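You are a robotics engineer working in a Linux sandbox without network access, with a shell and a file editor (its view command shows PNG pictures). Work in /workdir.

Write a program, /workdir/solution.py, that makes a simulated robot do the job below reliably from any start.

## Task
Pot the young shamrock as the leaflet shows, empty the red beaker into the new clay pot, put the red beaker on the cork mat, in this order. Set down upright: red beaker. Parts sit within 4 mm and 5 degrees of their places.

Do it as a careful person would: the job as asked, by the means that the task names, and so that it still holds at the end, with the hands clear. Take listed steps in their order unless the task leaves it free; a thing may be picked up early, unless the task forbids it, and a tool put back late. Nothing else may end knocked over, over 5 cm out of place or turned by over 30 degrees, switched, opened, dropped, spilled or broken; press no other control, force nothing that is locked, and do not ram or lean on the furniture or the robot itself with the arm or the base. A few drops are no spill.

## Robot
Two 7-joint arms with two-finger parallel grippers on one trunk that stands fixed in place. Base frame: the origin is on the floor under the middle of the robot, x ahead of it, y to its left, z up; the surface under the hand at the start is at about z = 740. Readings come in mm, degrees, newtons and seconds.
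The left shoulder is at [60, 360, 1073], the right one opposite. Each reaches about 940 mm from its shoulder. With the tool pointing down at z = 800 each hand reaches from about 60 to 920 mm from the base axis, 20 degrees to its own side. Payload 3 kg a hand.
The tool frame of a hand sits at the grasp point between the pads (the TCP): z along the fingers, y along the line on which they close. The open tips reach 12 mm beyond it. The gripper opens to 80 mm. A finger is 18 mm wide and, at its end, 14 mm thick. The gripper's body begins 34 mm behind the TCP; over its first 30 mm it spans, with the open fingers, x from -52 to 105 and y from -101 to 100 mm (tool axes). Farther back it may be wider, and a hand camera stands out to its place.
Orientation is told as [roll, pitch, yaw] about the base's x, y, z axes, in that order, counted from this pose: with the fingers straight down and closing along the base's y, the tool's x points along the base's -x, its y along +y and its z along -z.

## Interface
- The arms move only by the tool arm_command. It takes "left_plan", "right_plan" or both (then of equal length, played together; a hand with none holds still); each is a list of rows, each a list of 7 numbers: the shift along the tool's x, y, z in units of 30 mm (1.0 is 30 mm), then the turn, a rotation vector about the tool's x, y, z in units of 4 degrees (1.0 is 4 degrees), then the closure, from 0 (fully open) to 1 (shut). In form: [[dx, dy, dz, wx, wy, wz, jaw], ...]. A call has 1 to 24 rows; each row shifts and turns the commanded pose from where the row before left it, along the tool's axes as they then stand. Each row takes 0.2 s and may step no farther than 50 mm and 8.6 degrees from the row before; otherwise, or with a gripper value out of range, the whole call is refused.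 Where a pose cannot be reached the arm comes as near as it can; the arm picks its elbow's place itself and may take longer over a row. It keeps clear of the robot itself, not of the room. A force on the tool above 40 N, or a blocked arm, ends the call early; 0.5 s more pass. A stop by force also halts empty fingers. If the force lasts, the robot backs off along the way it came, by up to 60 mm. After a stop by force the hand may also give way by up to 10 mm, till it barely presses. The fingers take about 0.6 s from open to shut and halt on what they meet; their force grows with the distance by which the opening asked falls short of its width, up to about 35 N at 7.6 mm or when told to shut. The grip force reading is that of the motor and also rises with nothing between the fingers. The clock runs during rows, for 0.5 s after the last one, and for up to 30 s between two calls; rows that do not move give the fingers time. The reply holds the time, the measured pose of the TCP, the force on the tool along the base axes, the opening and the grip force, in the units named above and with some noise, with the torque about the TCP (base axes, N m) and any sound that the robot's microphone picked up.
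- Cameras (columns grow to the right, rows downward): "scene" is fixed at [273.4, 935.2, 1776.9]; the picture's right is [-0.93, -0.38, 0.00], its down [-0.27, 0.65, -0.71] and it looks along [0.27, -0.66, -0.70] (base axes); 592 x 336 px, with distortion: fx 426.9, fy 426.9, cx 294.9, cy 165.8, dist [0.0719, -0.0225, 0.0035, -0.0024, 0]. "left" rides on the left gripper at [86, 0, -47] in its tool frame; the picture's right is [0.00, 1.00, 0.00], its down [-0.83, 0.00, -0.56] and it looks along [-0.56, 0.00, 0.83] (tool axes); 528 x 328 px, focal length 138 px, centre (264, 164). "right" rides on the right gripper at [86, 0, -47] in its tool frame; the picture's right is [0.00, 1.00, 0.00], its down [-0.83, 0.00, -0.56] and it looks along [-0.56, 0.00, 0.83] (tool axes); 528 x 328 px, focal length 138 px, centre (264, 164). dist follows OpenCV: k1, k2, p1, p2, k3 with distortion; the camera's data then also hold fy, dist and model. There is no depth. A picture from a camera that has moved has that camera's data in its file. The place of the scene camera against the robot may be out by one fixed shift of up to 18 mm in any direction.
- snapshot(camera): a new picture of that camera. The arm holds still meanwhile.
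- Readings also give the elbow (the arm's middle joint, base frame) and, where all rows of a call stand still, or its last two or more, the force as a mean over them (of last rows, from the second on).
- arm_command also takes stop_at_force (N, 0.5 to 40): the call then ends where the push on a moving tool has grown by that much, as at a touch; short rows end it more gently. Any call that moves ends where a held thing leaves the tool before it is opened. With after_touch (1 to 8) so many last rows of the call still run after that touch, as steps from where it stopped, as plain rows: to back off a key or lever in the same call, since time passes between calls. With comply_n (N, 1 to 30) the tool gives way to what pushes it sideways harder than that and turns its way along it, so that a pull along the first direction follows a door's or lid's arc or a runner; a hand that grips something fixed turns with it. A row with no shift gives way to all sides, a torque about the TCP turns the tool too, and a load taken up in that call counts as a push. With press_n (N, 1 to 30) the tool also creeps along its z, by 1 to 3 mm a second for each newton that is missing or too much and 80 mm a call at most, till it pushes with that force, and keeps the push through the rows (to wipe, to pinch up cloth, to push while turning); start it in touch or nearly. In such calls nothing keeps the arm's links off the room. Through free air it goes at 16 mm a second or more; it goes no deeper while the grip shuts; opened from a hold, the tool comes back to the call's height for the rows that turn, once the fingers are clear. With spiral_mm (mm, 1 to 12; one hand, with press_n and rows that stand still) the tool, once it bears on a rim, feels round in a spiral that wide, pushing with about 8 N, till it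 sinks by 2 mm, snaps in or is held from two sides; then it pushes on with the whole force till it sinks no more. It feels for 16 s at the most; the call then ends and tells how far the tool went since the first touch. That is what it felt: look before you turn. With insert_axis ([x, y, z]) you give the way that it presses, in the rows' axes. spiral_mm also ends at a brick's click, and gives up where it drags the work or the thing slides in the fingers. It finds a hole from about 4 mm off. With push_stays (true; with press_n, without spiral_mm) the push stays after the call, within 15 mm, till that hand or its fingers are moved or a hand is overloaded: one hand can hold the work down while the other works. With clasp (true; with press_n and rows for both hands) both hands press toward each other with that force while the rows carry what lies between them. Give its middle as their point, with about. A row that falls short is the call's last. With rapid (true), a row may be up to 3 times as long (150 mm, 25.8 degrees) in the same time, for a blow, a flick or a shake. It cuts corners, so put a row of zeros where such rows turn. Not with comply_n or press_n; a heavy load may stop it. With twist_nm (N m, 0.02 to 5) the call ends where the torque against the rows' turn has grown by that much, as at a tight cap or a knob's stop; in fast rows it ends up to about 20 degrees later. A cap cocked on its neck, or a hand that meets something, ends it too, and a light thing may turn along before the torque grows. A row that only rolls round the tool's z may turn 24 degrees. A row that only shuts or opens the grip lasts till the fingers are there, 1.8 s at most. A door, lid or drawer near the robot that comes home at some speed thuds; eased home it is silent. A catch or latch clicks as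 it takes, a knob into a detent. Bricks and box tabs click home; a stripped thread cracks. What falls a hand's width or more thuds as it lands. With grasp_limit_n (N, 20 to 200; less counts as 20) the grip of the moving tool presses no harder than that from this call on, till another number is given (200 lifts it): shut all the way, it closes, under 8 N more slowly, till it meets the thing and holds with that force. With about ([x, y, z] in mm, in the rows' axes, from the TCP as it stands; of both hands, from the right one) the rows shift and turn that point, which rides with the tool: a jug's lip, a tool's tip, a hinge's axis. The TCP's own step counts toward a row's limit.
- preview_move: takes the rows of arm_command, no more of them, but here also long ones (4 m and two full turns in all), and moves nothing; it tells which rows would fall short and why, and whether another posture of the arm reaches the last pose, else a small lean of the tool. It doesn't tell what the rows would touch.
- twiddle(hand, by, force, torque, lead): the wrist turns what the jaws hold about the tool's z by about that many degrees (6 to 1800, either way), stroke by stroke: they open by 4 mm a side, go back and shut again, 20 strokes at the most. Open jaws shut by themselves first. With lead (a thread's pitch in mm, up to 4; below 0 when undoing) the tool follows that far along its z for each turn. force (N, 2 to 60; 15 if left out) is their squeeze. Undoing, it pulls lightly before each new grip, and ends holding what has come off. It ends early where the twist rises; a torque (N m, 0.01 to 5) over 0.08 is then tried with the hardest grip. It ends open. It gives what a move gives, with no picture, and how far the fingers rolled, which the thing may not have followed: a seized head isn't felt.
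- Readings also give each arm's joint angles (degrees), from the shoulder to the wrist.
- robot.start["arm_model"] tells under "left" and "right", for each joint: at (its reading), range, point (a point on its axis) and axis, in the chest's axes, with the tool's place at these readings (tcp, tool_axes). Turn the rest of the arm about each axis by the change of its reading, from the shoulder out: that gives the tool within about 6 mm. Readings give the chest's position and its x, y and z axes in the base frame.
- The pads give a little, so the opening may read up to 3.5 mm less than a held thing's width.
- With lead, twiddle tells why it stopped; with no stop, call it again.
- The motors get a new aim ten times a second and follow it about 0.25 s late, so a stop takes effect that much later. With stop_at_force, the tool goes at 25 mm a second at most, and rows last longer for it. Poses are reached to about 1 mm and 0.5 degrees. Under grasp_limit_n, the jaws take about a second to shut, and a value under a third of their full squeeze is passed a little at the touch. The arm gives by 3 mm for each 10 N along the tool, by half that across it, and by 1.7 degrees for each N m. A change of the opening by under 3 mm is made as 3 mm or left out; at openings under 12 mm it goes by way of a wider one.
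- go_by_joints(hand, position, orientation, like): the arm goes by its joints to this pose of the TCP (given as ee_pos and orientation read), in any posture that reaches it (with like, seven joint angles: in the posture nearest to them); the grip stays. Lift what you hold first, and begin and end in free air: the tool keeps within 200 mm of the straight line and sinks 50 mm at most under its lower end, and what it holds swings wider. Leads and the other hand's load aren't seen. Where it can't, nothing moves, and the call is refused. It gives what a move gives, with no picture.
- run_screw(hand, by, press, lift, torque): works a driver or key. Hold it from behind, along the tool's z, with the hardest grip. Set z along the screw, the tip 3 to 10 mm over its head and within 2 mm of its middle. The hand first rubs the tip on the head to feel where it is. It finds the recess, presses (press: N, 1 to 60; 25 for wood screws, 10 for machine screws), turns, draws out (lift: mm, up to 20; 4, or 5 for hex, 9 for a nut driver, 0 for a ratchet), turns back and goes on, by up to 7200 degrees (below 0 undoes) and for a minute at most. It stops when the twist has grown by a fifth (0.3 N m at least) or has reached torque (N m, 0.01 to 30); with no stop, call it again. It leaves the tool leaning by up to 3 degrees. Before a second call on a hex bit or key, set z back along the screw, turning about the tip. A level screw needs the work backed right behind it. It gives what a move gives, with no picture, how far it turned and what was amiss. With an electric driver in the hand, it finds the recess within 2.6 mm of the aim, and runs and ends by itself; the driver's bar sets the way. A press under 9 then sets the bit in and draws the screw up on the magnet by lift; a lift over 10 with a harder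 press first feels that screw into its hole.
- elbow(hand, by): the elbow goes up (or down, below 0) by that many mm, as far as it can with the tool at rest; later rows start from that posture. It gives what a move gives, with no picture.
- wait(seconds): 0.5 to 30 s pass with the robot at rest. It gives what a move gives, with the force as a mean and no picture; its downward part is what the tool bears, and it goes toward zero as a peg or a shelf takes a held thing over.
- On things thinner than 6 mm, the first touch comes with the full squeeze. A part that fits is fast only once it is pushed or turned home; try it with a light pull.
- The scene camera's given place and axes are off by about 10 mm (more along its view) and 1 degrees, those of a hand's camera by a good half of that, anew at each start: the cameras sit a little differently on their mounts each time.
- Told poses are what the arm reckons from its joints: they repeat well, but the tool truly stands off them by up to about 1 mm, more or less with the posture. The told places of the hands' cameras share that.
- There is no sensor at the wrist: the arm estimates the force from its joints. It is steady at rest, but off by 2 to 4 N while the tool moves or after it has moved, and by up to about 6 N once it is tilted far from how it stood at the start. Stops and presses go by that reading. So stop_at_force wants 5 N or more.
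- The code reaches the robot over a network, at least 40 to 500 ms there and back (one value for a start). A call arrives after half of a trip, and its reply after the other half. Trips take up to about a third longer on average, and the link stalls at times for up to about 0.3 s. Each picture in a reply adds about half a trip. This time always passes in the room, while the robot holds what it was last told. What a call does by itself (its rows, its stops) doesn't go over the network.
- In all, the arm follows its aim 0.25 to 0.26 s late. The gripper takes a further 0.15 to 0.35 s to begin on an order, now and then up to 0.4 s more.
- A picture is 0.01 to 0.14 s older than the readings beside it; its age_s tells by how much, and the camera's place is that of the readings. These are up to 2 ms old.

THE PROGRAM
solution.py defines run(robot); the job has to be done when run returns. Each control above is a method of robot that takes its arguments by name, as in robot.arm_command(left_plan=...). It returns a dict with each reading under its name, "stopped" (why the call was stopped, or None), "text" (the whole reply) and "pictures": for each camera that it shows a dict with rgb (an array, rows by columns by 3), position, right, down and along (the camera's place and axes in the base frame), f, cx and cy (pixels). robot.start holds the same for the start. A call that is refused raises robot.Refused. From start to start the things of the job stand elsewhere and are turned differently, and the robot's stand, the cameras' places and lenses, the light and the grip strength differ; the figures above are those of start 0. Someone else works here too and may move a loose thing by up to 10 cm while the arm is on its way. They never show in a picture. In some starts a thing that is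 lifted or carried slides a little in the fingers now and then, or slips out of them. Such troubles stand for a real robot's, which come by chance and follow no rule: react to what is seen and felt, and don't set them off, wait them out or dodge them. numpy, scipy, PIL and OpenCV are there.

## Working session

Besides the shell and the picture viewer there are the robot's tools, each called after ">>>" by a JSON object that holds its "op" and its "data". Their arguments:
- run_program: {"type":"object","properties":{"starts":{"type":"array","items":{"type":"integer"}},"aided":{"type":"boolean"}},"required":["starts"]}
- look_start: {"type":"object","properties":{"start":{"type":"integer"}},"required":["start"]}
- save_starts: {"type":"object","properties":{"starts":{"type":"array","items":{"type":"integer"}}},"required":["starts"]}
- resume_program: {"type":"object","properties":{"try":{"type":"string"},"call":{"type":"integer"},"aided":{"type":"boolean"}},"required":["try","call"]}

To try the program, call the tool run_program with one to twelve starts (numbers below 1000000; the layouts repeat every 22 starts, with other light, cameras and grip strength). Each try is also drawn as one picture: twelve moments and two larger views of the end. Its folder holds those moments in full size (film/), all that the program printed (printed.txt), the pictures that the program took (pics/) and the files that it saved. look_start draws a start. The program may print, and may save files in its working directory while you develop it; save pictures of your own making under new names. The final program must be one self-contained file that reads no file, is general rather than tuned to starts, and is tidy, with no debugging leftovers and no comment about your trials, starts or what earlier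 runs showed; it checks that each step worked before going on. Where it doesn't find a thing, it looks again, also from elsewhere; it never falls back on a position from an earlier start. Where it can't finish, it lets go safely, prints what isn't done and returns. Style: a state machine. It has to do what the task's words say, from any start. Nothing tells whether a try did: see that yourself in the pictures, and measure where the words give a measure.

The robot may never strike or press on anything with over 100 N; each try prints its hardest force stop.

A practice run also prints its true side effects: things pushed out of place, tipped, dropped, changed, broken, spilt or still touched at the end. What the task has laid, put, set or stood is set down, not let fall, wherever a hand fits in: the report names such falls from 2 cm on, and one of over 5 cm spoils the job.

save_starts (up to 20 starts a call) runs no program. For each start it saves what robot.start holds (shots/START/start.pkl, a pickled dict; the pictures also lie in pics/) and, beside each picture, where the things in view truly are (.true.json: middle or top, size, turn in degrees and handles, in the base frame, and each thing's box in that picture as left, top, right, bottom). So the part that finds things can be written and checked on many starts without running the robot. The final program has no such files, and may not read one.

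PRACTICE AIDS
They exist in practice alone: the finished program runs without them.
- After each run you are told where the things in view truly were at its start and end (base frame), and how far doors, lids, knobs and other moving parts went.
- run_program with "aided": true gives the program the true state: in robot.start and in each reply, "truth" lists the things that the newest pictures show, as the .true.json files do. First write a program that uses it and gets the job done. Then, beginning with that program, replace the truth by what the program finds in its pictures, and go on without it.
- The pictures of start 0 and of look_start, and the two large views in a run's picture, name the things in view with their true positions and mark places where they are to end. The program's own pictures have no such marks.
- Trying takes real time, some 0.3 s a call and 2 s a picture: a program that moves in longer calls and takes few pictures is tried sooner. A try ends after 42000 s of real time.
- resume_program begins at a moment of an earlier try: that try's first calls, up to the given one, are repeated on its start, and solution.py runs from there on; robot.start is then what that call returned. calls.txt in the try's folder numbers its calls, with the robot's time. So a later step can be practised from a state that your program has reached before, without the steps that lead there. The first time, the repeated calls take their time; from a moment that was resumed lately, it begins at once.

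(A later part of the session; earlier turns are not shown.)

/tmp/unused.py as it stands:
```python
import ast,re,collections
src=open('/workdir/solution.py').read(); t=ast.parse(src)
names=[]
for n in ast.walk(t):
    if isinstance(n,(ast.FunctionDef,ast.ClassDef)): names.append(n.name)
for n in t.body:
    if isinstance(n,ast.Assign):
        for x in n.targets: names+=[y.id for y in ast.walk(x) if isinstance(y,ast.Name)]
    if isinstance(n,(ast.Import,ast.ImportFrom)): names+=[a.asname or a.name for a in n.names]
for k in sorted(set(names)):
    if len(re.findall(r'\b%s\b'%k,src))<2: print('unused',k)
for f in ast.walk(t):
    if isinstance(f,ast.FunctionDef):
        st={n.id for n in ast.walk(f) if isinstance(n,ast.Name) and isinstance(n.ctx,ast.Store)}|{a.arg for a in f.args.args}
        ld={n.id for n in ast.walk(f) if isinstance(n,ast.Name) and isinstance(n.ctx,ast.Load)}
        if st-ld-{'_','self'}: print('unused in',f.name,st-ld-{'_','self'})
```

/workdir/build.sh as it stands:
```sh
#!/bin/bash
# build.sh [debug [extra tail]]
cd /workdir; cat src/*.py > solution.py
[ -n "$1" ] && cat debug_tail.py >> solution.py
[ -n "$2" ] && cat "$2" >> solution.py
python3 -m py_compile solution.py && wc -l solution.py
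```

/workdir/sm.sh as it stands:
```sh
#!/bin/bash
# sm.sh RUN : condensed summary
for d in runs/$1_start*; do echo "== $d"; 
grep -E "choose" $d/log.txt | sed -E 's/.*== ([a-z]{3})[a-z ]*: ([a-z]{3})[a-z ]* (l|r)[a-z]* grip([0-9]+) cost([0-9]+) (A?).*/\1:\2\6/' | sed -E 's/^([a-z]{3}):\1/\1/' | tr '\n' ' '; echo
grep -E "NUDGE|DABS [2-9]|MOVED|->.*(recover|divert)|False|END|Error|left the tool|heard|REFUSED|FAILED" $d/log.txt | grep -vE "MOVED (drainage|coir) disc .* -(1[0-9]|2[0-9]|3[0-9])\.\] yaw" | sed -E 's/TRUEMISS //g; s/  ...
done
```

```bash
cd /workdir; cat src/50_job.py
```

```text
# --------------------------------------------------------------------------------------------------------- job

STEPS = ("saucer", "pot", "drainage disc", "coir disc", "shamrock", "label", "soil", "soil", "beaker")

# What each part is aimed at while it is carried. The beaker hides its goals, so it goes by the last look at them.
BEARERS = {"saucer": ["stand"], "pot": ["stand", "saucer"], "drainage disc": ["stand", "pot"],
           "coir disc": ["stand", "pot"], "shamrock": ["stand", "pot"], "label": ["stand"], "soil": [], "beaker": []}

# How far a thing may sit from its place, how near those are brought that can be corrected, and in how many tries.
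TOLERANCE, NEARLY, PATIENCE = 4.0, 20.0, 6
AIMS = {"saucer": 2.0, "pot": 2.2, "drainage disc": 2.5, "coir disc": 2.2, "shamrock": 2.0, "label": 2.5, "beaker": 3.0}

# How far off its place a disc leaves no room for a nudge between itself and the wall, and may still lie in the pot.
CRAMPED, POTTED = 8.0, 50.0

# The soil is poured from the robot's side, and shoves the upper parts in the pot away from it by so much.
SHOVES = {"coir disc": 0.4, "shamrock": 0.8}

# Where the left camera surveys the table from, with the hand's azimuth and lean; the right one mirrors it.
SURVEY = (((570, 330, 1080), 0, -8), ((700, 400, 1050), -80, -15), ((600, 60, 1080), -15, -15),
          ((720, -10, 1040), 75, -10), ((550, 200, 1010), -25, 12))
CLOSE_UPS = ((-50, 110, 180), (0, 0, 200), (-50, -110, 180))
PARKED = (430.0, 480.0, 1120.0)
LANDMARKS = ("saucer", "pot", "beaker", "stand", "mat")
TALL = ("saucer", "pot", "shamrock", "label", "beaker")

# The tool's axes that an empty hand may choose from.
STANCES = [leaning(azimuth, lean) for azimuth in range(0, 360, 20) for lean in (-28, -14, 0, 14)]

# Where the label's stem feels for its slot, along and across it.
DABS = ((0, 0), (0, 1.8), (0, -1.8), (0, 3.6), (0, -3.6), (2.5, 0), (-2.5, 0))

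# The force that counts as a touch, and the darkness of soil.
TOUCH, SOIL = 7.0, 0.967


class Stuck(Exception):
    """The job cannot go on."""


class Job:
    """The state machine. Each state is a method that returns the next state."""

    def __init__(self, robot):
        self.robot, self.readings = robot, dict(robot.start)
        self.arms = [Arm(robot, side, self.readings) for side in ("left", "right")]
        self.cameras = {arm: Camera() for arm in self.arms}
        self.world, self.ground, self.doubted = World(), None, set()
        self.todo, self.flaws, self.jolted = list(STEPS), [], False
        self.tries, self.alarms, self.stumbles, self.pours = Counter(), Counter(), 0, []
        self.arm = self.name = self.transfer = self.handling = self.asides = self.held = self.delivery = None

    def run(self):
        state = self.survey
        try:
            while state:
                state = state()
        except (Stuck, self.robot.Refused) as reason:
            print("Stopped:", reason)
            self.give_up()
        for arm in self.arms:
            self.park(arm)
        for line in self.flaws + [step + ": not done" for step in dict.fromkeys(self.todo)]:
            print(line)

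    # States

    def survey(self):
        """Look over the table with both hands, calibrate their cameras and find every thing."""
        views = self.sweep()
        for camera in self.cameras.values():
            camera.white = learn_white([view for view in views if view.camera is camera])
        for name in LANDMARKS:
            self.world[name] = search(name, views, self.world, margin=12)[0]
        fit(views, self.world, dict.fromkeys(LANDMARKS, RESTING), (8, 6, 4, 3, 2, 1.5), tuple(self.cameras.values()))
        missing = [name for name in [*SEARCHES, "drainage disc"] if name != "block" and not self.find(name, views)]
        for name in missing:
            self.world.pop(name, None)
        for name in missing:
            if name != "leaflet" and not self.seek(name):
                raise Stuck("cannot find the " + name)
        turns = [self.world["stand"] @ upright(yaw=yaw) for yaw in (0, 180)]
        self.world["stand"] = max(turns, key=lambda pose: darkness(views, self.world, apply(pose, SLOT[None])))
        self.ground = cv2.convexHull(np.vstack([apply(pose, SHAPES[name].skin)[:, :2]
                                                for name, pose in self.world.items()]).astype(np.float32))
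        if not self.examine("shamrock"):
            self.doubted.add("shamrock")
        return self.locate

    def locate(self):
        """Find again whatever is not where it was thought to be; what bears other things comes first."""
        while self.doubted:
            name = min(self.doubted, key=list(SHAPES).index)
            stacked = name in ("pot", *DISCS) and name in self.stack()
            if not (stacked and self.examine(name, "stand") or self.seek(name)):
                raise Stuck("cannot find the " + name)
            self.doubted.remove(name)
        return self.judge

    def judge(self):
        """A step is done when its thing has been seen in its place; one that is nearly there is tried again.

        After the shamrock has fallen on the pot, it is stood aside while the parts below its place are checked.
        """
        step, miss = self.todo[0], self.miss()
        final = miss < NEARLY and self.tries[step] >= PATIENCE
        if miss < (TOLERANCE if final else AIMS.get(step, TOLERANCE)):
            self.todo.pop(0)
        elif final:
            self.flaws.append("%s: %.0f mm off its place" % (self.todo.pop(0), miss))
        elif self.jolted and POTTED < miss < np.inf:
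            self.todo[:0] = "pot", "coir disc"
        else:
            return self.choose
        self.jolted = False
        return self.proceed

    def proceed(self):
        """Turn to the next step. A part that is in the stack already is measured afresh."""
        if not self.todo or self.todo[0] not in self.stack():
            return self.choose if self.todo else self.review
        self.doubted.add(self.todo[0])
        return self.locate

    def choose(self):
        """Plan the next transfer: the next step itself, or one that makes room for it."""
        step = self.todo[0]
        self.tries[step] += 1
        if self.tries[step] > 2 * PATIENCE:
            raise Stuck("too many tries at the " + step)
        if step == "saucer" and self.miss() < NEARLY:
            return self.press
        name, goals = self.task()
        self.transfer = self.plan(name, goals) or self.miss() > TOLERANCE and self.plan(name, goals, daring=True)
        if not self.transfer:
            if self.miss() > NEARLY:
                raise Stuck("no way to handle the " + step)
            self.tries[step] = PATIENCE
            return self.judge
        self.arm, self.name = self.transfer.arm, self.transfer.name
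        self.asides = None if self.transfer.goals is goals else self.transfer.goals
        self.world[self.name], self.handling = self.transfer.start, handling_of(self.name, self.world)
        return self.approach

    def approach(self):
        """Bring the open jaws round the thing by stages, looking at each whether it is still there."""
        arm, name, grip = self.arm, self.name, self.transfer.grip
        before, opening = backed(grip, STANDOFF), self.handling.gap
        rise = max(0.0, SHAPES[name].height + 12 - apply(before, gripper_points(opening))[:, 2].min())
        rise, up = (30.0, self.world[name][2, :3]) if self.handling is RIGHTING else (rise, UP)
        stages = densified([shifted(before, up * rise), before, grip][int(rise < 5):], step=30)
        if not self.travel(arm, self.world[name] @ stages[0], self.transfer.joints, opening):
            return self.recover
        for stage in [*stages[1:], grip]:
            view = self.look(arm)
            self.watch(view)
            if (self.doubted or not self.confirm(name, view, faint=stage is grip)
                    or not arm.follow([self.world[name] @ stage], step=10, stop_at_force=TOUCH)):
                return self.recover
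        return self.grasp

    def grasp(self):
        """Close the jaws and lift; their opening and the camera tell whether the thing is held."""
        arm, handling = self.arm, self.handling
        arm.set_jaws(0, grasp_limit_n=handling.squeeze)
        if not handling.widths[0] < arm.opening < handling.widths[1]:
            return self.recover
        self.held = inverse(arm.pose) @ self.world[self.name] @ frame(UP * -SQUEEZED * (handling is RIGHTING))
        self.stumbles = 0
        if arm.follow([shifted(arm.pose, UP * 24)], step=8) and self.weigh_up(self.look(arm)):
            return self.carry
        return self.recover

    def carry(self):
        """Take the thing to just above its goal, and correct that by sight until both agree."""
        arm, name = self.arm, self.name
        bearers = BEARERS[self.todo[0]] if self.asides is None else ["block"] * (name == "label")
        for looks in range(6):
            if self.todo[0] == "soil" and self.asides is None and self.slid():
                return self.divert
            start = arm.pose @ self.held
            goals = self.task()[1] if self.asides is None else self.asides
            self.delivery = plan_delivery(arm, name, start, goals, self.world)
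            if not self.delivery:
                return self.divert
            if not arm.follow(self.delivery.path @ inverse(self.held), step=25, turn=5):
                return self.recover
            end = self.delivery.path[-1]
            distance, angle = apart(start, shifted(end, UP * (start - end)[2, 3]))
            if looks == 5 or looks and distance < 2.5 and angle < 2:
                uses = {"label": self.nudge, "pot": self.dump, "beaker": self.pour}
                return self.set_down if goals.shape[1] == 1 else uses[name]
            view = self.look(arm)
            if not self.weigh_up(view):
                return self.recover
            if not all(self.confirm(bearer, view) for bearer in bearers):
                if not self.seek(bearers[0]):
                    self.doubted.add(bearers[0])
                    return self.divert
                if "block" in bearers or name == "saucer" and not self.workable():
                    return self.divert

    def divert(self):
        """Head for a free spot: the thing has served its turn, or this grip will not do for its goal."""
        self.stumbles += 1
        self.asides = self.free_places()
        return self.carry if self.stumbles <= 6 else self.recover

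    def press(self):
        """Jiggle the saucer home with the fingertips. One that is wedged aslant looks shifted toward its high side."""
        saucer = self.world["saucer"] = upright(*place_of(self.world["saucer"])[:2], self.seat()[2, 3])
        above = place_of(saucer) + 34 * heading(bearing(place_of(saucer - self.seat()))) + UP * 22
        if self.go_to(np.array([backed(frame(above, axes), 12) for axes in STANCES]), opening=4):
            self.arm.follow([shifted(self.arm.pose, UP * -24)], step=1.5, stop_at_force=TOUCH)
            self.arm.follow([shifted(self.arm.pose, UP * -8)], step=0.6, shake=4.0)
            self.arm.follow([shifted(self.arm.pose, UP * STANDOFF)], step=10)
        self.name, self.asides = "saucer", None
        self.tries["saucer"] += PATIENCE // 2
        return self.check

    def nudge(self):
        """Lower the label's stem behind a disc, push, and draw back the same way."""
        arm = self.arm
        above, behind, home = np.array([self.delivery.path[-1], *self.delivery.goal]) @ inverse(self.held)
        if arm.follow([behind], step=5, stop_at_force=TOUCH):
            arm.follow([home], step=1)
            arm.follow([behind], step=2)
        self.doubted.add(self.todo[0])
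        return self.divert if arm.follow([above], step=10) else self.recover

    def dump(self):
        """Shake the discs out of the pot onto the table, and start afresh from the pot."""
        tools = self.delivery.goal @ inverse(self.held)
        dumped = (self.arm.follow(tools[:-2], step=15, turn=4) and self.arm.follow(tools[-2:], linger=10, shake=4.0)
                  and self.arm.follow(shifted(tools[::-1], UP * 60), step=15, turn=4))
        for disc in DISCS[:DISCS.index(self.todo[0]) + 1]:
            self.world[disc] = upright(*place_of(self.delivery.goal[0])[:2], TABLE)
            self.doubted.add(disc)
        self.todo, self.asides = list(STEPS[STEPS.index("pot"):]), None
        self.tries = Counter(dump=self.tries["dump"] + 1)
        return self.carry if dumped else self.recover

    def pour(self):
        """Tip the beaker slowly, shaking it, with its lip between the leaves and the rim, and right it again.

        A tipped beaker may slide toward the leaves, so it goes by short moves and is measured after each.
        """
        def move(poses, **options):
            return self.arm.follow(poses @ inverse(self.held), **options) and self.weigh_up(self.look(self.arm))

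        goal, first = self.delivery.goal, len(LEAD_IN)
        legs = goal[first + 1:HALF + 1 if self.todo[1] == "soil" else None].reshape(-1, LEG // 2, 4, 4)
        poured = (move(goal[:first], step=15, turn=4) and move(goal[first:first + 1], step=5, turn=1.5)
                  and all(move(leg, linger=3.4, shake=4.5) for leg in legs))
        if poured:
            self.robot.wait(seconds=1.0)
            self.todo.pop(0)
            self.pours.append(goal)
        reached = np.argmin([apart(self.arm.pose @ self.held, pose)[1] for pose in goal])
        # The way back needs only one pass along the rim. An empty beaker takes it higher up, clear of the heap.
        swept = STAGES[reached::-1, 3] < 1
        back = goal[reached::-1][~swept | np.logical_and.accumulate(swept)]
        rise = 0 if self.todo[0] == "soil" else 40
        return self.carry if move(shifted(back, UP * rise), step=10, turn=3.5) and poured else self.recover

    def set_down(self):
        """Lower the thing until it rests, let go and draw back."""
        arm, name, goal = self.arm, self.name, self.delivery.goal[0]
        level = (self.seat() if self.asides is None else self.asides[0, 0])[2, 3]
        overshoot = 1.5 * (goal[2, 3] < level + 1 and name != "shamrock")
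        tool = goal @ inverse(self.held)
        aim = self.feel_for_slot(tool) if name == "label" else tool
        if aim is not None:
            arm.follow([shifted(aim, UP * -overshoot)], step=5, stop_at_force=TOUCH)
        if not self.holding():
            return self.recover
        if (arm.pose - tool)[2, 3] > (20 if self.handling is RIGHTING else 4) and self.stumbles < 6:
            self.stumbles += 1
            arm.follow([shifted(arm.pose, UP * 20)], step=10)
            return self.carry
        self.world[name] = upright(*place_of(goal)[:2], level, yaw_of(goal))
        self.release()
        return self.check

    def check(self):
        """Measure where the thing has come to rest. The floor of the beaker shows red if the soil is out."""
< truncated lines 287-343 >
...thing to take in hand for the present step, and its goals."""
        step = self.todo[0]
        if step == "soil":
            return "beaker", pourings(self.world, *self.pours[-1:])
        if step in DISCS and self.miss() < NEARLY:
            return "label", nudgings(step, self.world[step], self.seat())
        return step, seatings(step, self.seat())

    def plan(self, name, goals, daring=False):
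        """A transfer toward the goals.

        An awkward stand is moved first, a fallen shamrock is stood aside, and a disc that defies nudges is dumped.
        """
        step, arms, world, ground = self.todo[0], self.arms, self.world, self.ground
        for arm in arms:
            arm.daring = daring
        awkward = step == "saucer" and self.tries[step] < PATIENCE and not self.workable()
        astray = step in DISCS and TOLERANCE < self.miss() < POTTED and self.tries["dump"] < 3
        stubborn = astray and (self.miss() > CRAMPED or self.tries[step] >= PATIENCE)
        loose = [thing for thing in reversed(self.todo) if thing not in ("soil", "label")]
        if self.jolted or toppled(name, world):
            return plan_righting(arms, world, ground, [thing for thing in loose if thing != name])
        return (awkward and plan_stand(arms, world, ground)
                or stubborn and plan_dump(arms, world, ground)
                or plan_step(arms, name, goals, world, ground, loose)
                or astray and not stubborn and plan_dump(arms, world, ground))

    def free_places(self):
        """The goals of putting the held thing aside; the label stands only in its block."""
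        if self.name == "label":
            return placings("label", shifted(self.world["block"], UP * LABEL_RISE))
        return free_placings([self.arm], self.name, self.world.moved(self.name, self.arm.pose @ self.held), self.ground)

    # Looking

    def look(self, arm):
        picture = self.robot.snapshot(camera=arm.side)["pictures"][arm.side]
        load = World({self.name: arm.pose @ self.held} if self.held is not None and arm is self.arm else {})
        return View(picture, self.cameras[arm], arm.pose, arm.opening, load)

    def sweep(self):
        """Pictures of the whole table."""
        views = []
        for arm in self.arms:
            for eye, azimuth, lean in SURVEY:
                axes = leaning(azimuth * arm.outward, lean)
                tool = frame(np.multiply(eye, (1, arm.outward, 1)) - axes @ LENS, axes)
                self.travel(arm, tool, arm.chain.solve(tool[None])[0][0])
                views.append(self.look(arm))
        return views

    def look_from(self, eye, target):
        """A picture from a given place, as a list that is empty if no hand gets there."""
        tools = [frame(eye - axes @ LENS, axes) for axes in STANCES if (axes @ GAZE) @ unit(target - eye) > 0.925]
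        return [self.look(self.arm)] if self.go_to(np.array(tools)) else []

    def find(self, name, views, region=TABLE_REGION, base=TABLE):
        """Search the views for a thing that stands at some height. True if it is found."""
        if name == "drainage disc":
            result = fit_holes(views, region, frame(UP * base))
            found = result.support > 0.65
        else:
            pose, score = search(name, views, self.world, LEAFLET_REGION if name == "leaflet" else region, base)
            pose = shifted(pose, UP * LABEL_RISE * (name == "label" and base == TABLE))
            result = fit(views, self.world.moved(name, pose), {name: RESTING})[name]
            found = score > 0.3 and (result.support > SURE or name in ("shamrock", "leaflet"))
        if found:
            self.note(name, result.pose)
        return found

    def note(self, name, pose):
        """Enter a thing's new pose, and take along what it bears or belongs to."""
        if name in ("stand", "block") and name in self.world:
            pose = pose @ upright(yaw=180 * (abs(wrapped(yaw_of(pose) - yaw_of(self.world[name]))) > 90))
        if name in ROUND and name in self.world:
            pose = pose @ upright(yaw=yaw_of(self.world[name]) - yaw_of(pose))
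        if name in self.world and "stand" in self.world and name in (stack := self.stack()):
            change = pose @ inverse(self.world[name])
            self.world.update({part: change @ self.world[part] for part in stack[stack.index(name):]})
        if name == "label" and (name not in self.world or apart(self.world[name], self.world["block"])[0] < 10):
            self.world["block"] = shifted(pose, UP * -LABEL_RISE)
        self.world[name] = pose

    def confirm(self, name, view, faint=False):
        """False if a view shows that a thing is not where it is thought to be; else its pose is refined."""
        result = measure(name, view, self.world.without(*view.load))
        if result.count < FEW or toppled(name, self.world) or name == "shamrock" and result.pose[2, 3] > TABLE + 20:
            return True
        near = np.linalg.norm(place_of(result.pose - self.world[name])) < 7
        if near and result.support > (0.7 if name == "stand" else SURE):
            # Seen at a slant, holes tell too little of their distance to go by.
            self.note(name, self.world[name] if name == "drainage disc" else result.pose)
            return True
        return near and faint and result.support > GONE or not self.alarm(name)

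    def alarm(self, name):
        """Whether to heed a view that misses a thing: one found again and again in one step is just hard to see."""
        self.alarms[len(self.todo), name] += 1
        return self.alarms[len(self.todo), name] <= 2

    def watch(self, view):
        """Doubt the tall things on the table that a view shows to be gone."""
        for name in set(TALL) - set(self.stack()) - {self.name}:
            if np.linalg.norm(place_of(self.world[name]) - view.eye) < 400:
                result = fit_leaves(view, self.world) if name == "shamrock" else measure(name, view, self.world)
                if result.count >= FEW and result.support < GONE and self.alarm(name):
                    self.doubted.add(name)

    def examine(self, name, *bearers):
        """Measure a thing, and those that bear it, from close above; the list of views is empty if it is not there."""
        foot = place_of(self.world[name])
        eye = foot + UP * (FOLIAGE_EYE if name == "shamrock" else SHAPES[name].height + 190)
        for view in self.look_from(eye - 130 * self.world[name][:3, 1] * (name == "label"), foot):
            self.watch(view)
            self.doubted.update(bearer for bearer in bearers if not self.confirm(bearer, view))
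            result = (fit_foliage(view, self.world[name]) if name == "shamrock"
                      else measure(name, view, self.world, RESTING))
            if result.support > SURE:
                self.note(name, result.pose)
                return [view]
        return []

    def seek(self, name):
        """Look for a thing round its last place, then all over the table. True if it is found."""
        def found(views, region, base=TABLE):
            if name != "shamrock":
                return self.inspect(name, views, region) if name in ROUND else self.find(name, views, region, base)
            standing = self.find(name, views, region, base) and self.examine(name)
            if base == TABLE:
                return standing or self.inspect(name, views, region)
            # In the pot, it stands straight only on the discs.
            return standing and name in self.stack()

        if name in self.world:
            views, last = [], self.world[name]
            for side in (1, -1):
                views += self.look_round(place_of(last), side)
                familiar = views and name != "shamrock" and (name not in ROUND or name in self.stack())
                result = familiar and measure(name, views[-1], self.world)
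                if result and result.count >= FEW and result.support > 0.75:
                    # A glance past a load is too coarse for small corrections.
                    if self.held is None or np.linalg.norm(place_of(result.pose - last)) > 5:
                        self.note(name, result.pose)
                    return True
            if views and (last[2, 3] > TABLE + 3 and found(views, surroundings(last, 140), last[2, 3])
                          or found(views, surroundings(last, 240))):
                return True
        return self.held is None and found(self.sweep(), TABLE_REGION)

    def inspect(self, name, views, region):
        """Look from three sides at the likeliest place of a round thing or toppled shamrock. True if it is there."""
        place = place_of(fit_holes(views, region, frame(UP * TABLE)).pose if name == "drainage disc"
                         else search(name, views, World(), region)[0])
        views = [view for eye in CLOSE_UPS for view in self.look_from(place + eye + UP * SHAPES[name].height, place)]
        rest = self.world.without(name, *self.doubted)
        result = views and (fit_fallen(name, views, rest, place) if name in ROUND else fit_toppled(views, rest, place))
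        if result and result.support > 0.65:
            self.note(name, result.pose)
        return result and result.support > 0.65

    def look_round(self, target, side):
        """A picture of a place from one side, as a list that is empty if no hand gets there."""
        if self.held is None:
            return self.look_from(target + (-130, 70 * side, 320), target)
        arm = self.arm
        delivery = plan_peek(arm, self.name, arm.pose @ self.held, target, side, self.world)
        return [self.look(arm)] if delivery and arm.follow(delivery.path @ inverse(self.held)) else []

    def weigh_up(self, view):
        """Measure how the thing sits in the hand. False if it is not there."""
        name, handling = self.name, self.handling
        if not self.holding() or handling is RIGHTING:
            return self.holding()
        # The shamrock hangs loosely, and stands up on its foot again when it is let go.
        pivot = view.load[name] if name == "shamrock" else view.tool
        result = fit_brim(view) if name == "beaker" else measure(name, view, view.load, handling.play, pivot)
        # The label may be seen at so flat an angle that only a clear slide tells more than the grip does.
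        if result.support > SURE and (name != "label" or apart(result.pose, view.load[name])[0] > 3):
            standing = upright(*place_of(result.pose), yaw_of(view.load[name]))
            self.held = inverse(view.tool) @ (standing if name == "shamrock" else result.pose)
        return True

    def slid(self):
        """Whether the thing has moved far from where it was gripped."""
        return apart(self.held, inverse(self.transfer.grip))[0] > 4

    # Moving

    def go_to(self, tools, opening=80):
        """Take either empty hand to one of some poses. True if one got there."""
        for arm in sorted(self.arms, key=lambda arm: (arm is not self.arm, -arm.outward * tools[0, 1, 3])):
            choice = plan_pose(arm, tools, opening, self.world)
            if choice and self.travel(arm, *choice, opening):
                return True
        return False

    def travel(self, arm, tool, joints, opening=80):
        """Take an empty hand to a pose, straight if that is free and else from above. True if it got there."""
        for other in self.arms:
            if other is not arm:
                self.park(other)
        self.arm, arm.closure = arm, 1 - opening / 80
        way = densified([arm.pose, tool])
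        posture = passable(arm, arm.joints, way, self.world)
        if (posture is None or posture_change(posture, joints) > 0.8
                or self.world.clearance(way, gripper_points(80), 40.0).min() < 25):
            high = aloft(tool)
            arm.follow([aloft(arm.pose)])
            posture = passable(arm, joints, [tool, high], World())
            if posture is None or not arm.swing(high, posture):
                return False
            return arm.follow([shifted(tool, UP * min(90, (high - tool)[2, 3]))]) and arm.follow(
                [tool], step=8, stop_at_force=TOUCH)
        return arm.follow([tool], step=45, turn=8)

    def feel_for_slot(self, tool):
        """Dab the label's stem round its slot. The tool's goal, moved over to where the stem went in; or None."""
        arm = self.arm
        for dab in DABS:
            aim = shifted(tool, self.delivery.goal[0, :3, :2] @ dab)
            arm.follow([shifted(aim, UP * 18)], step=5)
            arm.follow([shifted(aim, UP * 8)], step=1.5, stop_at_force=TOUCH - 1)
            if not self.holding() or (arm.pose - tool)[2, 3] < 11:
                return shifted(tool, place_of(arm.pose - tool) * (1, 1, 0))
            arm.follow([shifted(arm.pose, UP * 5)], step=5)
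        return None

    def park(self, arm):
        tool = frame(np.multiply(PARKED, (1, arm.outward, 1)), POINTING_DOWN)
        if apart(arm.pose, tool)[0] > 20:
            arm.follow([aloft(arm.pose)])
            arm.swing(tool, arm.chain.solve(tool[None])[0][0])

    def release(self):
        """Open the jaws and draw back. Leaves that are wedged on a finger keep the jaws apart, and are shaken off."""
        arm, gripped = self.arm, self.arm.closure == 1
        for opening in self.handling.release if gripped else ():
            arm.set_jaws(opening)
        self.held = None
        arm.follow([backed(arm.pose, STANDOFF)], step=10)
        for _ in range(8 if gripped and self.handling is RIGHTING else 0):
            arm.set_jaws(0)
            wedged = arm.opening > 10
            arm.set_jaws(80)
            if not wedged:
                break
            arm.follow([arm.pose], linger=8, shake=15.0)

    def let_go(self):
        """Lower whatever is still held until it rests or the open hand would fit no deeper, and release it."""
        arm, name = self.arm, self.name
        if self.held is not None:
            load = arm.pose @ self.held
            self.world[name] = self.world.settled(name, load)
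            if self.holding():
                way = densified([arm.pose, shifted(arm.pose, UP * (self.world[name] - load)[2, 3])], step=3)
                gaps = self.world.without(name).clearance(way, gripper_points(self.handling.release[-1]))
                arm.follow([way[np.append(gaps[1:] < 1, True).argmax()]], step=5, stop_at_force=TOUCH)
        self.release()

    def holding(self):
        return self.held is not None and not self.arm.slipped and self.arm.opening > self.handling.widths[0] - 2

    def give_up(self):
        """Put whatever is still held down on a free spot."""
        if self.holding():
            load = self.arm.pose @ self.held
            delivery = plan_delivery(self.arm, self.name, load, self.free_places(), self.world)
            if delivery:
                self.arm.follow(delivery.path @ inverse(self.held))
            self.let_go()


def run(robot):
    Job(robot).run()
```

```bash
cd /workdir; sed -n 285,345p src/50_job.py; ./sm.sh 173 200 | head -80
```

```text
    def check(self):
        """Measure where the thing has come to rest. The floor of the beaker shows red if the soil is out."""
        bearers = [] if self.asides is not None else ["mat" if self.name == "beaker" else "stand"]
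        views = self.examine(self.name, *bearers)
        if not views:
            self.doubted.add(self.name)
        elif self.todo == ["beaker"] and darkness(views, self.world, apply(self.world["beaker"], ring(12, 6))) > SOIL:
            if len(self.pours) < 3:
                self.todo.insert(0, "soil")
            else:
                self.flaws.append("soil: some seems to be left in the beaker")
        return self.locate

    def recover(self):
        """A move was cut short. With the thing still in hand, find another way; else draw back and look again."""
        if self.holding():
            self.stumbles += 1
            if self.stumbles < 6:
                return self.carry if self.stumbles < 3 else self.divert
        dropped = self.held is not None and self.name == self.todo[0] == "shamrock"
        self.let_go()
        self.jolted |= dropped and self.miss() < 2 * SHAPES["pot"].radius
        self.doubted.add(self.name)
        return self.locate

    def review(self):
        """Make sure that the pour has left the shamrock in its place; with soil round it, it cannot be moved again."""
        if not (self.examine("shamrock", "stand")
                and apart(self.world["shamrock"], self.world["stand"] @ SEATS["shamrock"])[0] < TOLERANCE):
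            self.flaws.append("shamrock: seems to be off its place after the pour")

    # What the states share: goals

    def seat(self):
        """The place of the thing of the present step; a part of the stack also keeps near to the one below it."""
        step = self.todo[0]
        if step not in SEATS:
            return shifted(self.world["mat"], UP * SHAPES["mat"].height)
        seat = shifted(self.world["stand"] @ SEATS[step], (-SHOVES.get(step, 0.0), 0, 0))
        below = seat if step in ("saucer", "label") else self.world[STEPS[STEPS.index(step) - 1]]
        return shifted(seat, place_of(below - seat) * (1, 1, 0) / 3)

    def stack(self):
        """The stand and the parts that it bears, from the bottom up."""
        return ["stand"] + [part for part, seat in SEATS.items()
                            if part in self.world and apart(self.world[part], self.world["stand"] @ seat)[0] < NEARLY]

    def workable(self):
        return workable(self.arms, self.world, self.world["stand"])

    def miss(self):
        """How far the thing of the present step is from its place."""
        step = self.todo[0]
        if step == "soil" or toppled(step, self.world):
            return np.inf
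        return np.linalg.norm(place_of(self.world[step] - self.seat()))

    def task(self):
        """The thing to take in hand for the present step, and its goals."""
        step = self.todo[0]
        if step == "soil":
== runs/173_start2007
sau:staA sau sau pot pot draA dra dra:potA draA dra coiA coi coi sha sha sha lab soi:bea bea 
159.5 #66    STOP arm_command stopped in row 4 (left hand): the held thing left the tool; the commanded pose is now the 
159.5 #66 carry -> recover 
258.7 #106    MOVED pot [765.0, 288.0, 783.0] [-32. -77.   0.] yaw 1.0 tilt 0 arm_command tcp [-70.  20. 172.] -> [-69.  20.  83.]
258.7 #107 confirm v33 pot False s0.03/239 
258.7 #107 approach -> recover 
450.3 #181    STOP arm_command stopped in row 13 (right hand): the held thing left the tool; the commanded pose is now th
450.3 #181 set_down -> recover goal z791 (-14.3,-2.9) z758 tilt6 
494.6 #199    MOVED drainage disc [815.0, -78.0, 765.0] [-1.  3.  0.] yaw 2.0 tilt 0 arm_command tcp [-49.  33.  68.] -> [-49.  32.  68.]
504.8 #202    MOVED drainage disc [813.0, -74.0, 787.0] [-48. 128.  21.] yaw 63.0 tilt 1 arm_command tcp [-47.  29.  70.] -> [-95.  98.  90.]
515.1 #205    MOVED drainage disc [731.0, 189.0, 777.0] [ 3. -3.  0.] yaw 15.0 tilt 1 arm_command tcp [ 11. -54.  68.] -> [ 28. -53.  69.]
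524.0 #208    MOVED drainage disc [734.0, 187.0, 778.0] [ 22. -39.  -3.] yaw 7.0 tilt 41 arm_command tcp [ 26. -50.  69.] -> [ 26. -55. 102.]
825.4 #318    STOP arm_command stopped in row 11 (right hand): the held thing left the tool; the commanded pose is now th
825.4 #318    TEXT heard heard: thud [35. 46. -4. 78.  3. 52. -2.]
825.4 #318 carry -> recover 
1335.3 #556    MOVED beaker [655.0, -372.0, 819.0] [ 3. -3. -3.] yaw 0.0 tilt 1 arm_command tcp [ -2.   4. -19.] -> [ -2.   4. -19.]
1453.3 #619 END todo [] [] sauc (-0.2,-1.7) z746 pot (-1.4,-0.9) z752 drai (0.1,1.5) z759 tilt180 coir (-1.7,0.0) z771 sham (-1.4,-0.9) z784 labe (-1.3,-0.0) z747 beak (0.8,-0.6) z746
== runs/173_start2010
sau pot dra dra:lab 
225.5 #118    MOVED drainage disc [662.0, -75.0, 765.0] [-3.  2.  0.] yaw 1.0 tilt 0 arm_command tcp [ 7. -4. 50.] -> [ 3. -1. 49.]
229.6 #120 NUDGE drainage disc (1.4,2.1) z759 > (-0.5,-1.0) z759 way 4.5 az 240 divert (-0.5,-1.0) z752
233.4 #121    STOP arm_command stopped in row 16 (left hand): the held thing left the tool; the commanded pose is now the
233.4 #121    TEXT heard heard: thud [ 32.  56.  19.  56. -20.  69. -95.]
233.4 #121 carry -> recover 
245.5 #129 find v39 label False 0.54 s0.24/93 
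245.5 #129 find v39 label False 0.63 s0.24/88 
282.4 #151 find v49 label False 0.35 s0.14/341 
282.4 #151 seek v49 label False 
286.5 #153 END todo ['drainage disc', 'coir disc', 'shamrock', 'label', 'soil', 'soil', 'beaker'] [] sauc (-1.6,-0.0) z746 pot (-0.5,-1.0) z752 drai (-0.5,-1.0) z759 coir (-55.4,195.2) z740 sham (48.0
== runs/173_start2011
sau pot dra coi sha sha sha lab soi:bea soi:bea bea 
579.3 #271 carry -> divert 
591.4 #276    MOVED beaker [561.0, -240.0, 812.0] [ 5. -5. -2.] yaw 0.0 tilt 0 arm_command tcp [-2.  2. -4.] -> [-2.  2. -4.]
760.2 #355 carry -> divert 
771.9 #360    MOVED beaker [580.0, 239.0, 810.0] [-4. 12.  0.] yaw 7.0 tilt 0 arm_command tcp [-2. -0.  1.] -> [-2. -0.  1.]
773.1 #361    MOVED beaker [576.0, 251.0, 810.0] [ 4. -8.  0.] yaw -1.0 tilt 0 arm_command tcp [  2. -12.   1.] -> [  2. -12.   1.]
774.3 #362    MOVED beaker [580.0, 243.0, 810.0] [-4.  8.  0.] yaw 1.0 tilt 0 arm_command tcp [-2. -4.  1.] -> [-2. -4.  1.]
775.6 #363    MOVED beaker [576.0, 251.0, 810.0] [ 5. -8.  0.] yaw -1.0 tilt 0 arm_command tcp [  2. -12.   1.] -> [  2. -12.   1.]
886.0 #426 END todo [] [] sauc (-0.5,-1.0) z746 pot (-0.6,-0.0) z752 drai (-0.6,2.0) z759 coir (0.4,1.0) z771 sham (-0.6,-0.0) z784 labe (-1.0,0.4) z747 beak (-0.9,1.8) z746
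== runs/173_start2018
sau sau 156.8 #77 choose == saucer: PRESS (0s cpu) pot dra dra dra coiA coi sha lab soi:bea 
 79.5 #37    STOP arm_command stopped in row 6 (right hand): the held thing left the tool; the commanded pose is now the
 79.5 #37 carry -> recover 
251.3 #120 confirm v38 drainage disc False s0.30/44 
251.3 #120 approach -> recover 
304.3 #144 confirm v46 drainage disc False s0.30/44 
304.3 #144 approach -> recover 
440.1 #199    STOP arm_command stopped in row 14 (left hand): the held thing left the tool; the commanded pose is now the
440.1 #199 carry -> recover 
906.1 #420 END todo [] [] sauc (0.2,1.1) z746 pot (-0.8,1.0) z752 drai (0.1,2.1) z759 coir (-0.7,0.0) z771 sham (-0.6,-1.0) z784 labe (-1.8,-0.2) z747 beak (0.1,2.2) z746
== runs/173_start2020
sau pot pot draA dra dra coi sha lab:beaA lab soi:bea bea 
129.1 #66    STOP arm_command stopped in row 5 (right hand): the held thing left the tool; the commanded pose is now the
129.1 #66 carry -> recover 
147.0 #76 travel FAILED 
318.8 #155    STOP arm_command stopped in row 5 (right hand): the held thing left the tool; the commanded pose is now the
318.8 #155 carry -> recover 
760.0 #405    MOVED beaker [606.0, -373.0, 816.0] [10. 12.  0.] yaw -17.0 tilt 0 arm_command tcp [-0.  3.  0.] -> [-0.  3.  0.]
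761.2 #406    MOVED beaker [616.0, -361.0, 816.0] [-10.  -2.   0.] yaw -2.0 tilt 0 arm_command tcp [-10.  -9.   0.] -> [-10.  -8.   0.]
843.2 #465 END todo [] [] sauc (0.5,-0.5) z746 pot (-0.2,-1.1) z752 drai (-0.9,-0.4) z759 coir (0.5,-0.5) z771 sham (1.3,0.2) z784 labe (-0.2,-0.2) z747 beak (1.1,0.9) z746
== runs/173_start2023
sau pot dra dra coi coi:lab sha lab soi:bea bea 
169.9 #81    MOVED drainage disc [592.0, 296.0, 746.0] [ 94. -28.   0.] yaw -2.0 tilt 0 arm_command tcp [-14. -17. 143.] -> [-13. -17.  53.]
169.9 #82 confirm v25 drainage disc False s0.12/44 
169.9 #82 approach -> recover 
355.5 #171    MOVED coir disc [776.0, -70.0, 777.0] [ 3. -1.  0.] yaw 0.0 tilt 0 arm_command tcp [-9.  5. 45.] -> [-7.  3. 44.]
359.8 #173 NUDGE coir disc (-0.8,-4.0) z771 > (0.3,-1.0) z771 way 3.7 az 70 divert (0.3,1.0) z752
692.2 #334    MOVED beaker [597.0, -356.0, 816.0] [ 9. 11.  0.] yaw -13.0 tilt 0 arm_command tcp [-2.  3.  0.] -> [-2.  3.  0.]
693.6 #335    MOVED beaker [606.0, -345.0, 816.0] [-9. -3.  0.] yaw -4.0 tilt 0 arm_command tcp [-10.  -8.   0.] -> [-10.  -8.   0.]
788.0 #397 END todo [] [] sauc (0.3,-1.0) z746 pot (0.3,1.0) z752 drai (-0.7,-1.0) z759 coir (-0.7,0.0) z771 sham (1.3,1.0) z784 labe (0.5,0.5) z747 beak (-0.1,-1.0) z746
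```

```bash
cd /workdir; cat src/00_head.py src/10_shapes.py
```

```text
"""Pot the young shamrock as the leaflet shows, pour the soil in, and put the beaker on the cork mat.

The leaflet's order is: saucer into the stand, pot, drainage disc, coir disc, shamrock, and the label into its slot.

The job is a state machine (class Job). It rests on a model of the things on the table (World), on pictures of the
hand cameras that keep this model up to date (View), on functions that plan grips and paths in it, and on the two
arms (Arm). Lengths are in mm and angles in degrees, joint angles in radians. A pose is a 4 x 4 matrix in the base
frame; the pose of a thing is that of the middle of its foot.
"""
from collections import Counter, namedtuple
from itertools import product

import cv2
import numpy as np
from scipy.ndimage import map_coordinates, maximum_filter1d
from scipy.spatial.transform import Rotation

# ---------------------------------------------------------------------------------------------------- geometry

TABLE = 740.0
UP = np.array([0.0, 0.0, 1.0])
POINTING_DOWN = np.diag([-1.0, 1.0, -1.0])


def heading(azimuth):
    """The level unit vector at this azimuth."""
    return np.array([np.cos(np.radians(azimuth)), np.sin(np.radians(azimuth)), 0.0])


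def bearing(vector):
    """The azimuth of a vector."""
    return np.degrees(np.arctan2(vector[1], vector[0]))


def wrapped(angle):
    return (angle + 180.0) % 360.0 - 180.0


def frame(position=(0.0, 0.0, 0.0), axes=np.eye(3)):
    pose = np.eye(4)
    pose[:3, :3], pose[:3, 3] = axes, position
    return pose


def turning(vector):
    """The rotation matrix of a rotation vector."""
    return Rotation.from_rotvec(np.radians(vector)).as_matrix()


def upright(x=0.0, y=0.0, z=0.0, yaw=0.0):
    return frame((x, y, z), turning(UP * yaw))


def shifted(pose, offset):
    return frame(offset) @ pose


def backed(pose, distance):
    """A tool pose, drawn back along the fingers."""
    return pose @ frame((0.0, 0.0, -distance))


def inverse(pose):
    return np.linalg.inv(pose)


def place_of(pose):
    return pose[..., :3, 3]


def yaw_of(pose):
    return bearing(pose[:3, 0])


def apply(pose, points):
    """Points given in a frame, or in each of a stack of frames, as seen from outside."""
    return points @ np.swapaxes(pose[..., :3, :3], -1, -2) + pose[..., None, :3, 3]


def turn_between(first, second):
    """The rotation vector that leads from one pose to another, in the axes of the first."""
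    return np.degrees(Rotation.from_matrix(first[:3, :3].T @ second[:3, :3]).as_rotvec())


def apart(first, second):
    """The distance and the angle between two poses."""
    return np.linalg.norm(place_of(first) - place_of(second)), np.linalg.norm(turn_between(first, second))


def blend(first, second, share):
    return frame(place_of(first) + share * (place_of(second) - place_of(first)),
                 first[:3, :3] @ turning(share * turn_between(first, second)))


def leaning(azimuth, lean, camera_up=False):
    """Tool axes with the fingers leaning from straight down toward an azimuth; the jaws close level."""
    ahead, angle = heading(azimuth), np.radians(lean)
    along = np.sin(angle) * ahead - np.cos(angle) * UP
    camera = (np.cos(angle) * ahead + np.sin(angle) * UP) * (1 if camera_up else -1)
    return np.column_stack([camera, np.cross(along, camera), along])


def unit(vectors):
    return vectors / np.maximum(np.linalg.norm(vectors, axis=-1, keepdims=True), 1e-9)


# ------------------------------------------------------------------------------------------------------ things

def ring(radius, z, count=64):
    angles = np.linspace(0, 2 * np.pi, count, endpoint=False)
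    return np.column_stack([radius * np.cos(angles), radius * np.sin(angles), np.full(count, float(z))])


def corners(box):
    """The corners of a box that is given by its spans along x, y and z."""
    return np.array(list(product(*box)), float)


def lattice(box, spacing):
    """Points all over the faces of a box."""
    points = np.array(list(product(*(np.linspace(a, b, int(np.ceil(abs(b - a) / spacing)) + 1) for a, b in box))))
    return points[np.isclose(points[:, :, None], np.array(box)).any(axis=(1, 2))]


class Turned:
    """A round solid, given by its half section (radius, z); each hull lists the circles of a convex part of it."""
    SCALE, SIZE, FLOOR = 2, 400, 200

    def __init__(self, section, *hulls):
        section = np.array(section, float)
        solid = np.zeros((self.SIZE * self.SCALE,) * 2, np.uint8)
        cv2.fillPoly(solid, [np.rint((section + (0, self.FLOOR)) * self.SCALE).astype(np.int32)], 1)
        outside, inside = (cv2.distanceTransform(m, cv2.DIST_L2, cv2.DIST_MASK_PRECISE) for m in (1 - solid, solid))
        self.field = (outside - inside) / self.SCALE
        self.hulls = [np.vstack([ring(*circle) for circle in hull]) for hull in hulls or [section]]
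        self.skin = np.vstack([ring(r, z, int(r / 2) + 1) for r, z in section])
        self.radius, self.height = section.max(axis=0)

    def distance(self, points):
        cells = np.stack([points[..., 2] + self.FLOOR, np.hypot(points[..., 0], points[..., 1])]) * self.SCALE
        rows, columns = np.clip(np.rint(cells).astype(int), 0, len(self.field) - 1)
        return self.field[rows, columns]


class Boxes:
    """A solid made of boxes, which may all lean by one angle about x."""

    def __init__(self, *boxes, lean=0.0):
        self.boxes, self.axes = np.array(boxes, float), turning((lean, 0.0, 0.0))
        self.hulls = [lattice(box, 14) @ self.axes.T for box in boxes]
        self.skin = np.vstack(self.hulls)
        self.radius, self.height = np.hypot(*self.skin.T[:2]).max(), self.skin[:, 2].max()

    def distance(self, points):
        beyond = np.abs((points @ self.axes)[..., None, :] - self.boxes.mean(axis=2)) - np.ptp(self.boxes, axis=2) / 2
        return (np.linalg.norm(np.maximum(beyond, 0), axis=-1) + np.minimum(beyond.max(axis=-1), 0)).min(axis=-1)


class Stand(Boxes):
    """A box with a round recess."""

    def distance(self, points):
        recess = np.maximum(np.linalg.norm((points - RECESS)[..., :2], axis=-1) - 67.5, 6 - points[..., 2])
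        return np.maximum(super().distance(points), -recess)


SHAPES = {
    "stand": Stand(((-87.7, 87.7), (-103.7, 103.7), (0, 20.2))),
    "saucer": Turned([(0, 0), (64.2, 0), (71.55, 26.2), (65.8, 26.2), (54.7, 4.5), (0, 4.5)]),
    "pot": Turned([(0, 0), (47, 0), (56, 34), (66, 68.6), (69, 68.6), (70.7, 85.4), (64.5, 85.4), (42.2, 7), (0, 7)],
                  [(47, 0), (66, 68.6)], [(69, 68.6), (70.7, 85.4)]),
    "drainage disc": Turned([(0, 0), (27.7, 0), (27.7, 11), (0, 11)]),
    "coir disc": Turned([(0, 0), (27.7, 0), (27.7, 12), (0, 12)]),
    "shamrock": Turned([(0, 0), (22, 0), (27.5, 46), (48, 62), (48, 80), (42, 90), (29, 110), (16, 121), (0, 128)],
                       [(22.4, 0), (24.1, 5), (26.3, 18), (27.2, 32), (27.2, 40), (24.7, 46)]),
    "label": Boxes(((-27.7, 27.7), (-2, 2), (14, 43.4)), ((-7, 7), (-2, 2), (0, 14))),
    "block": Boxes(((-34, 34), (-25, 25), (0, 21))),
    "beaker": Turned([(0, 0), (25.8, 0), (26.7, 35), (27.6, 70), (28.5, 105), (29.4, 139.7), (27, 139.7), (23, 4),
                      (0, 4)]),
    "mat": Boxes(((-54.8, 54.8), (-54.8, 54.8), (0, 5))),
    "leaflet": Boxes(((-210, 210), (0, 4), (0, 297)), lean=-27.0),
}

# The places of the parts in the stand's frame, and how far the label's foot is above that of its block.
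SLOT = np.array([0.0, -87.5, 21.0])
RECESS = np.array([0.0, 16.0, 0.0])
SEATS = {name: frame(RECESS + UP * height) for name, height in
         {"saucer": 6.0, "pot": 11.5, "drainage disc": 19.0, "coir disc": 31.0, "shamrock": 44.0}.items()}
SEATS["label"] = frame(SLOT - UP * 14)
LABEL_RISE = 7.0

# The gripper in its tool frame: housing, connector, camera and the camera's stalk.
PALM = [((-20, 20), (-100, 100), (-60, -34)), ((-28, 28), (-102, 102), (-155, -60)),
        ((-52, -28), (-16, 16), (-80, -44)), ((72, 114), (-16, 16), (-82, -50)), ((28, 72), (-5, 5), (-98, -72))]
PALM_POINTS = np.vstack([lattice(box, 11 if box[2][1] > -55 else 22) for box in PALM])
LENS, GAZE = np.array([86.0, 0.0, -47.0]), np.array([-0.5633, 0.0, 0.8262])


def fingers(opening):
    """The boxes of both fingers in the tool frame."""
    sections = ((9, 14, (0, 12)), (10, 17, (-8, 0)), (10.5, 22, (-17, -8)), (10.5, 25, (-34, -17)))
    return [((-width, width), sorted((side * opening / 2, side * (opening / 2 + thickness))), span)
            for side in (1, -1) for width, thickness, span in sections]


def gripper_points(opening):
    return np.vstack([PALM_POINTS] + [lattice(box, 9) for box in fingers(opening)])


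class World(dict):
    """The poses of the things, by name."""

    def without(self, *names):
        return World({name: pose for name, pose in self.items() if name not in names})

    def moved(self, name, pose):
        return World({**self, name: pose})

    def distance(self, points, limit=60.0, table=True):
        """How far the points are from the nearest thing or the table, up to a limit."""
        flat = points.reshape(-1, 3)
        nearest = np.minimum(flat[:, 2] - TABLE, limit) if table else np.full(len(flat), limit)
        for name, pose in self.items():
            shape = SHAPES[name]
            offset, span = flat - place_of(pose), shape.radius + limit + shape.height * np.hypot(*pose[:2, 2])
            near = (offset[:, 0] ** 2 + offset[:, 1] ** 2 < span ** 2) & (offset[:, 2] < shape.height + span)
            nearest[near] = np.minimum(nearest[near], shape.distance(offset[near] @ pose[:3, :3]))
        return nearest.reshape(points.shape[:-1])

    def clearance(self, poses, points, limit=25.0, table=True):
        """For each pose, the gap that is left round the points that ride with it."""
        return np.concatenate([self.distance(apply(poses[k:k + 200], points), limit, table).min(axis=1)
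                               for k in range(0, len(poses), 200)])

    def settled(self, name, pose):
        """Where a thing comes to stand if it sinks straight down from a pose."""
        heights = np.append(np.arange(pose[2, 3] + 3, TABLE, -0.5), TABLE)
        sunk = np.array([upright(*place_of(pose)[:2], z, yaw_of(pose)) for z in heights])
        foot = SHAPES[name].skin[SHAPES[name].skin[:, 2] < 1] / 2
        blocked = self.without(name).clearance(sunk, foot, table=False) < 0
        return sunk[np.append(blocked[1:], True).argmax()]
```

```bash
cd /workdir; ./build.sh; awk 'length>120' solution.py | wc -l; python3 /tmp/unused.py; cp solution.py tmp/clean_173.py
```

```text
1924 solution.py
0
unused in search {'score'}
```

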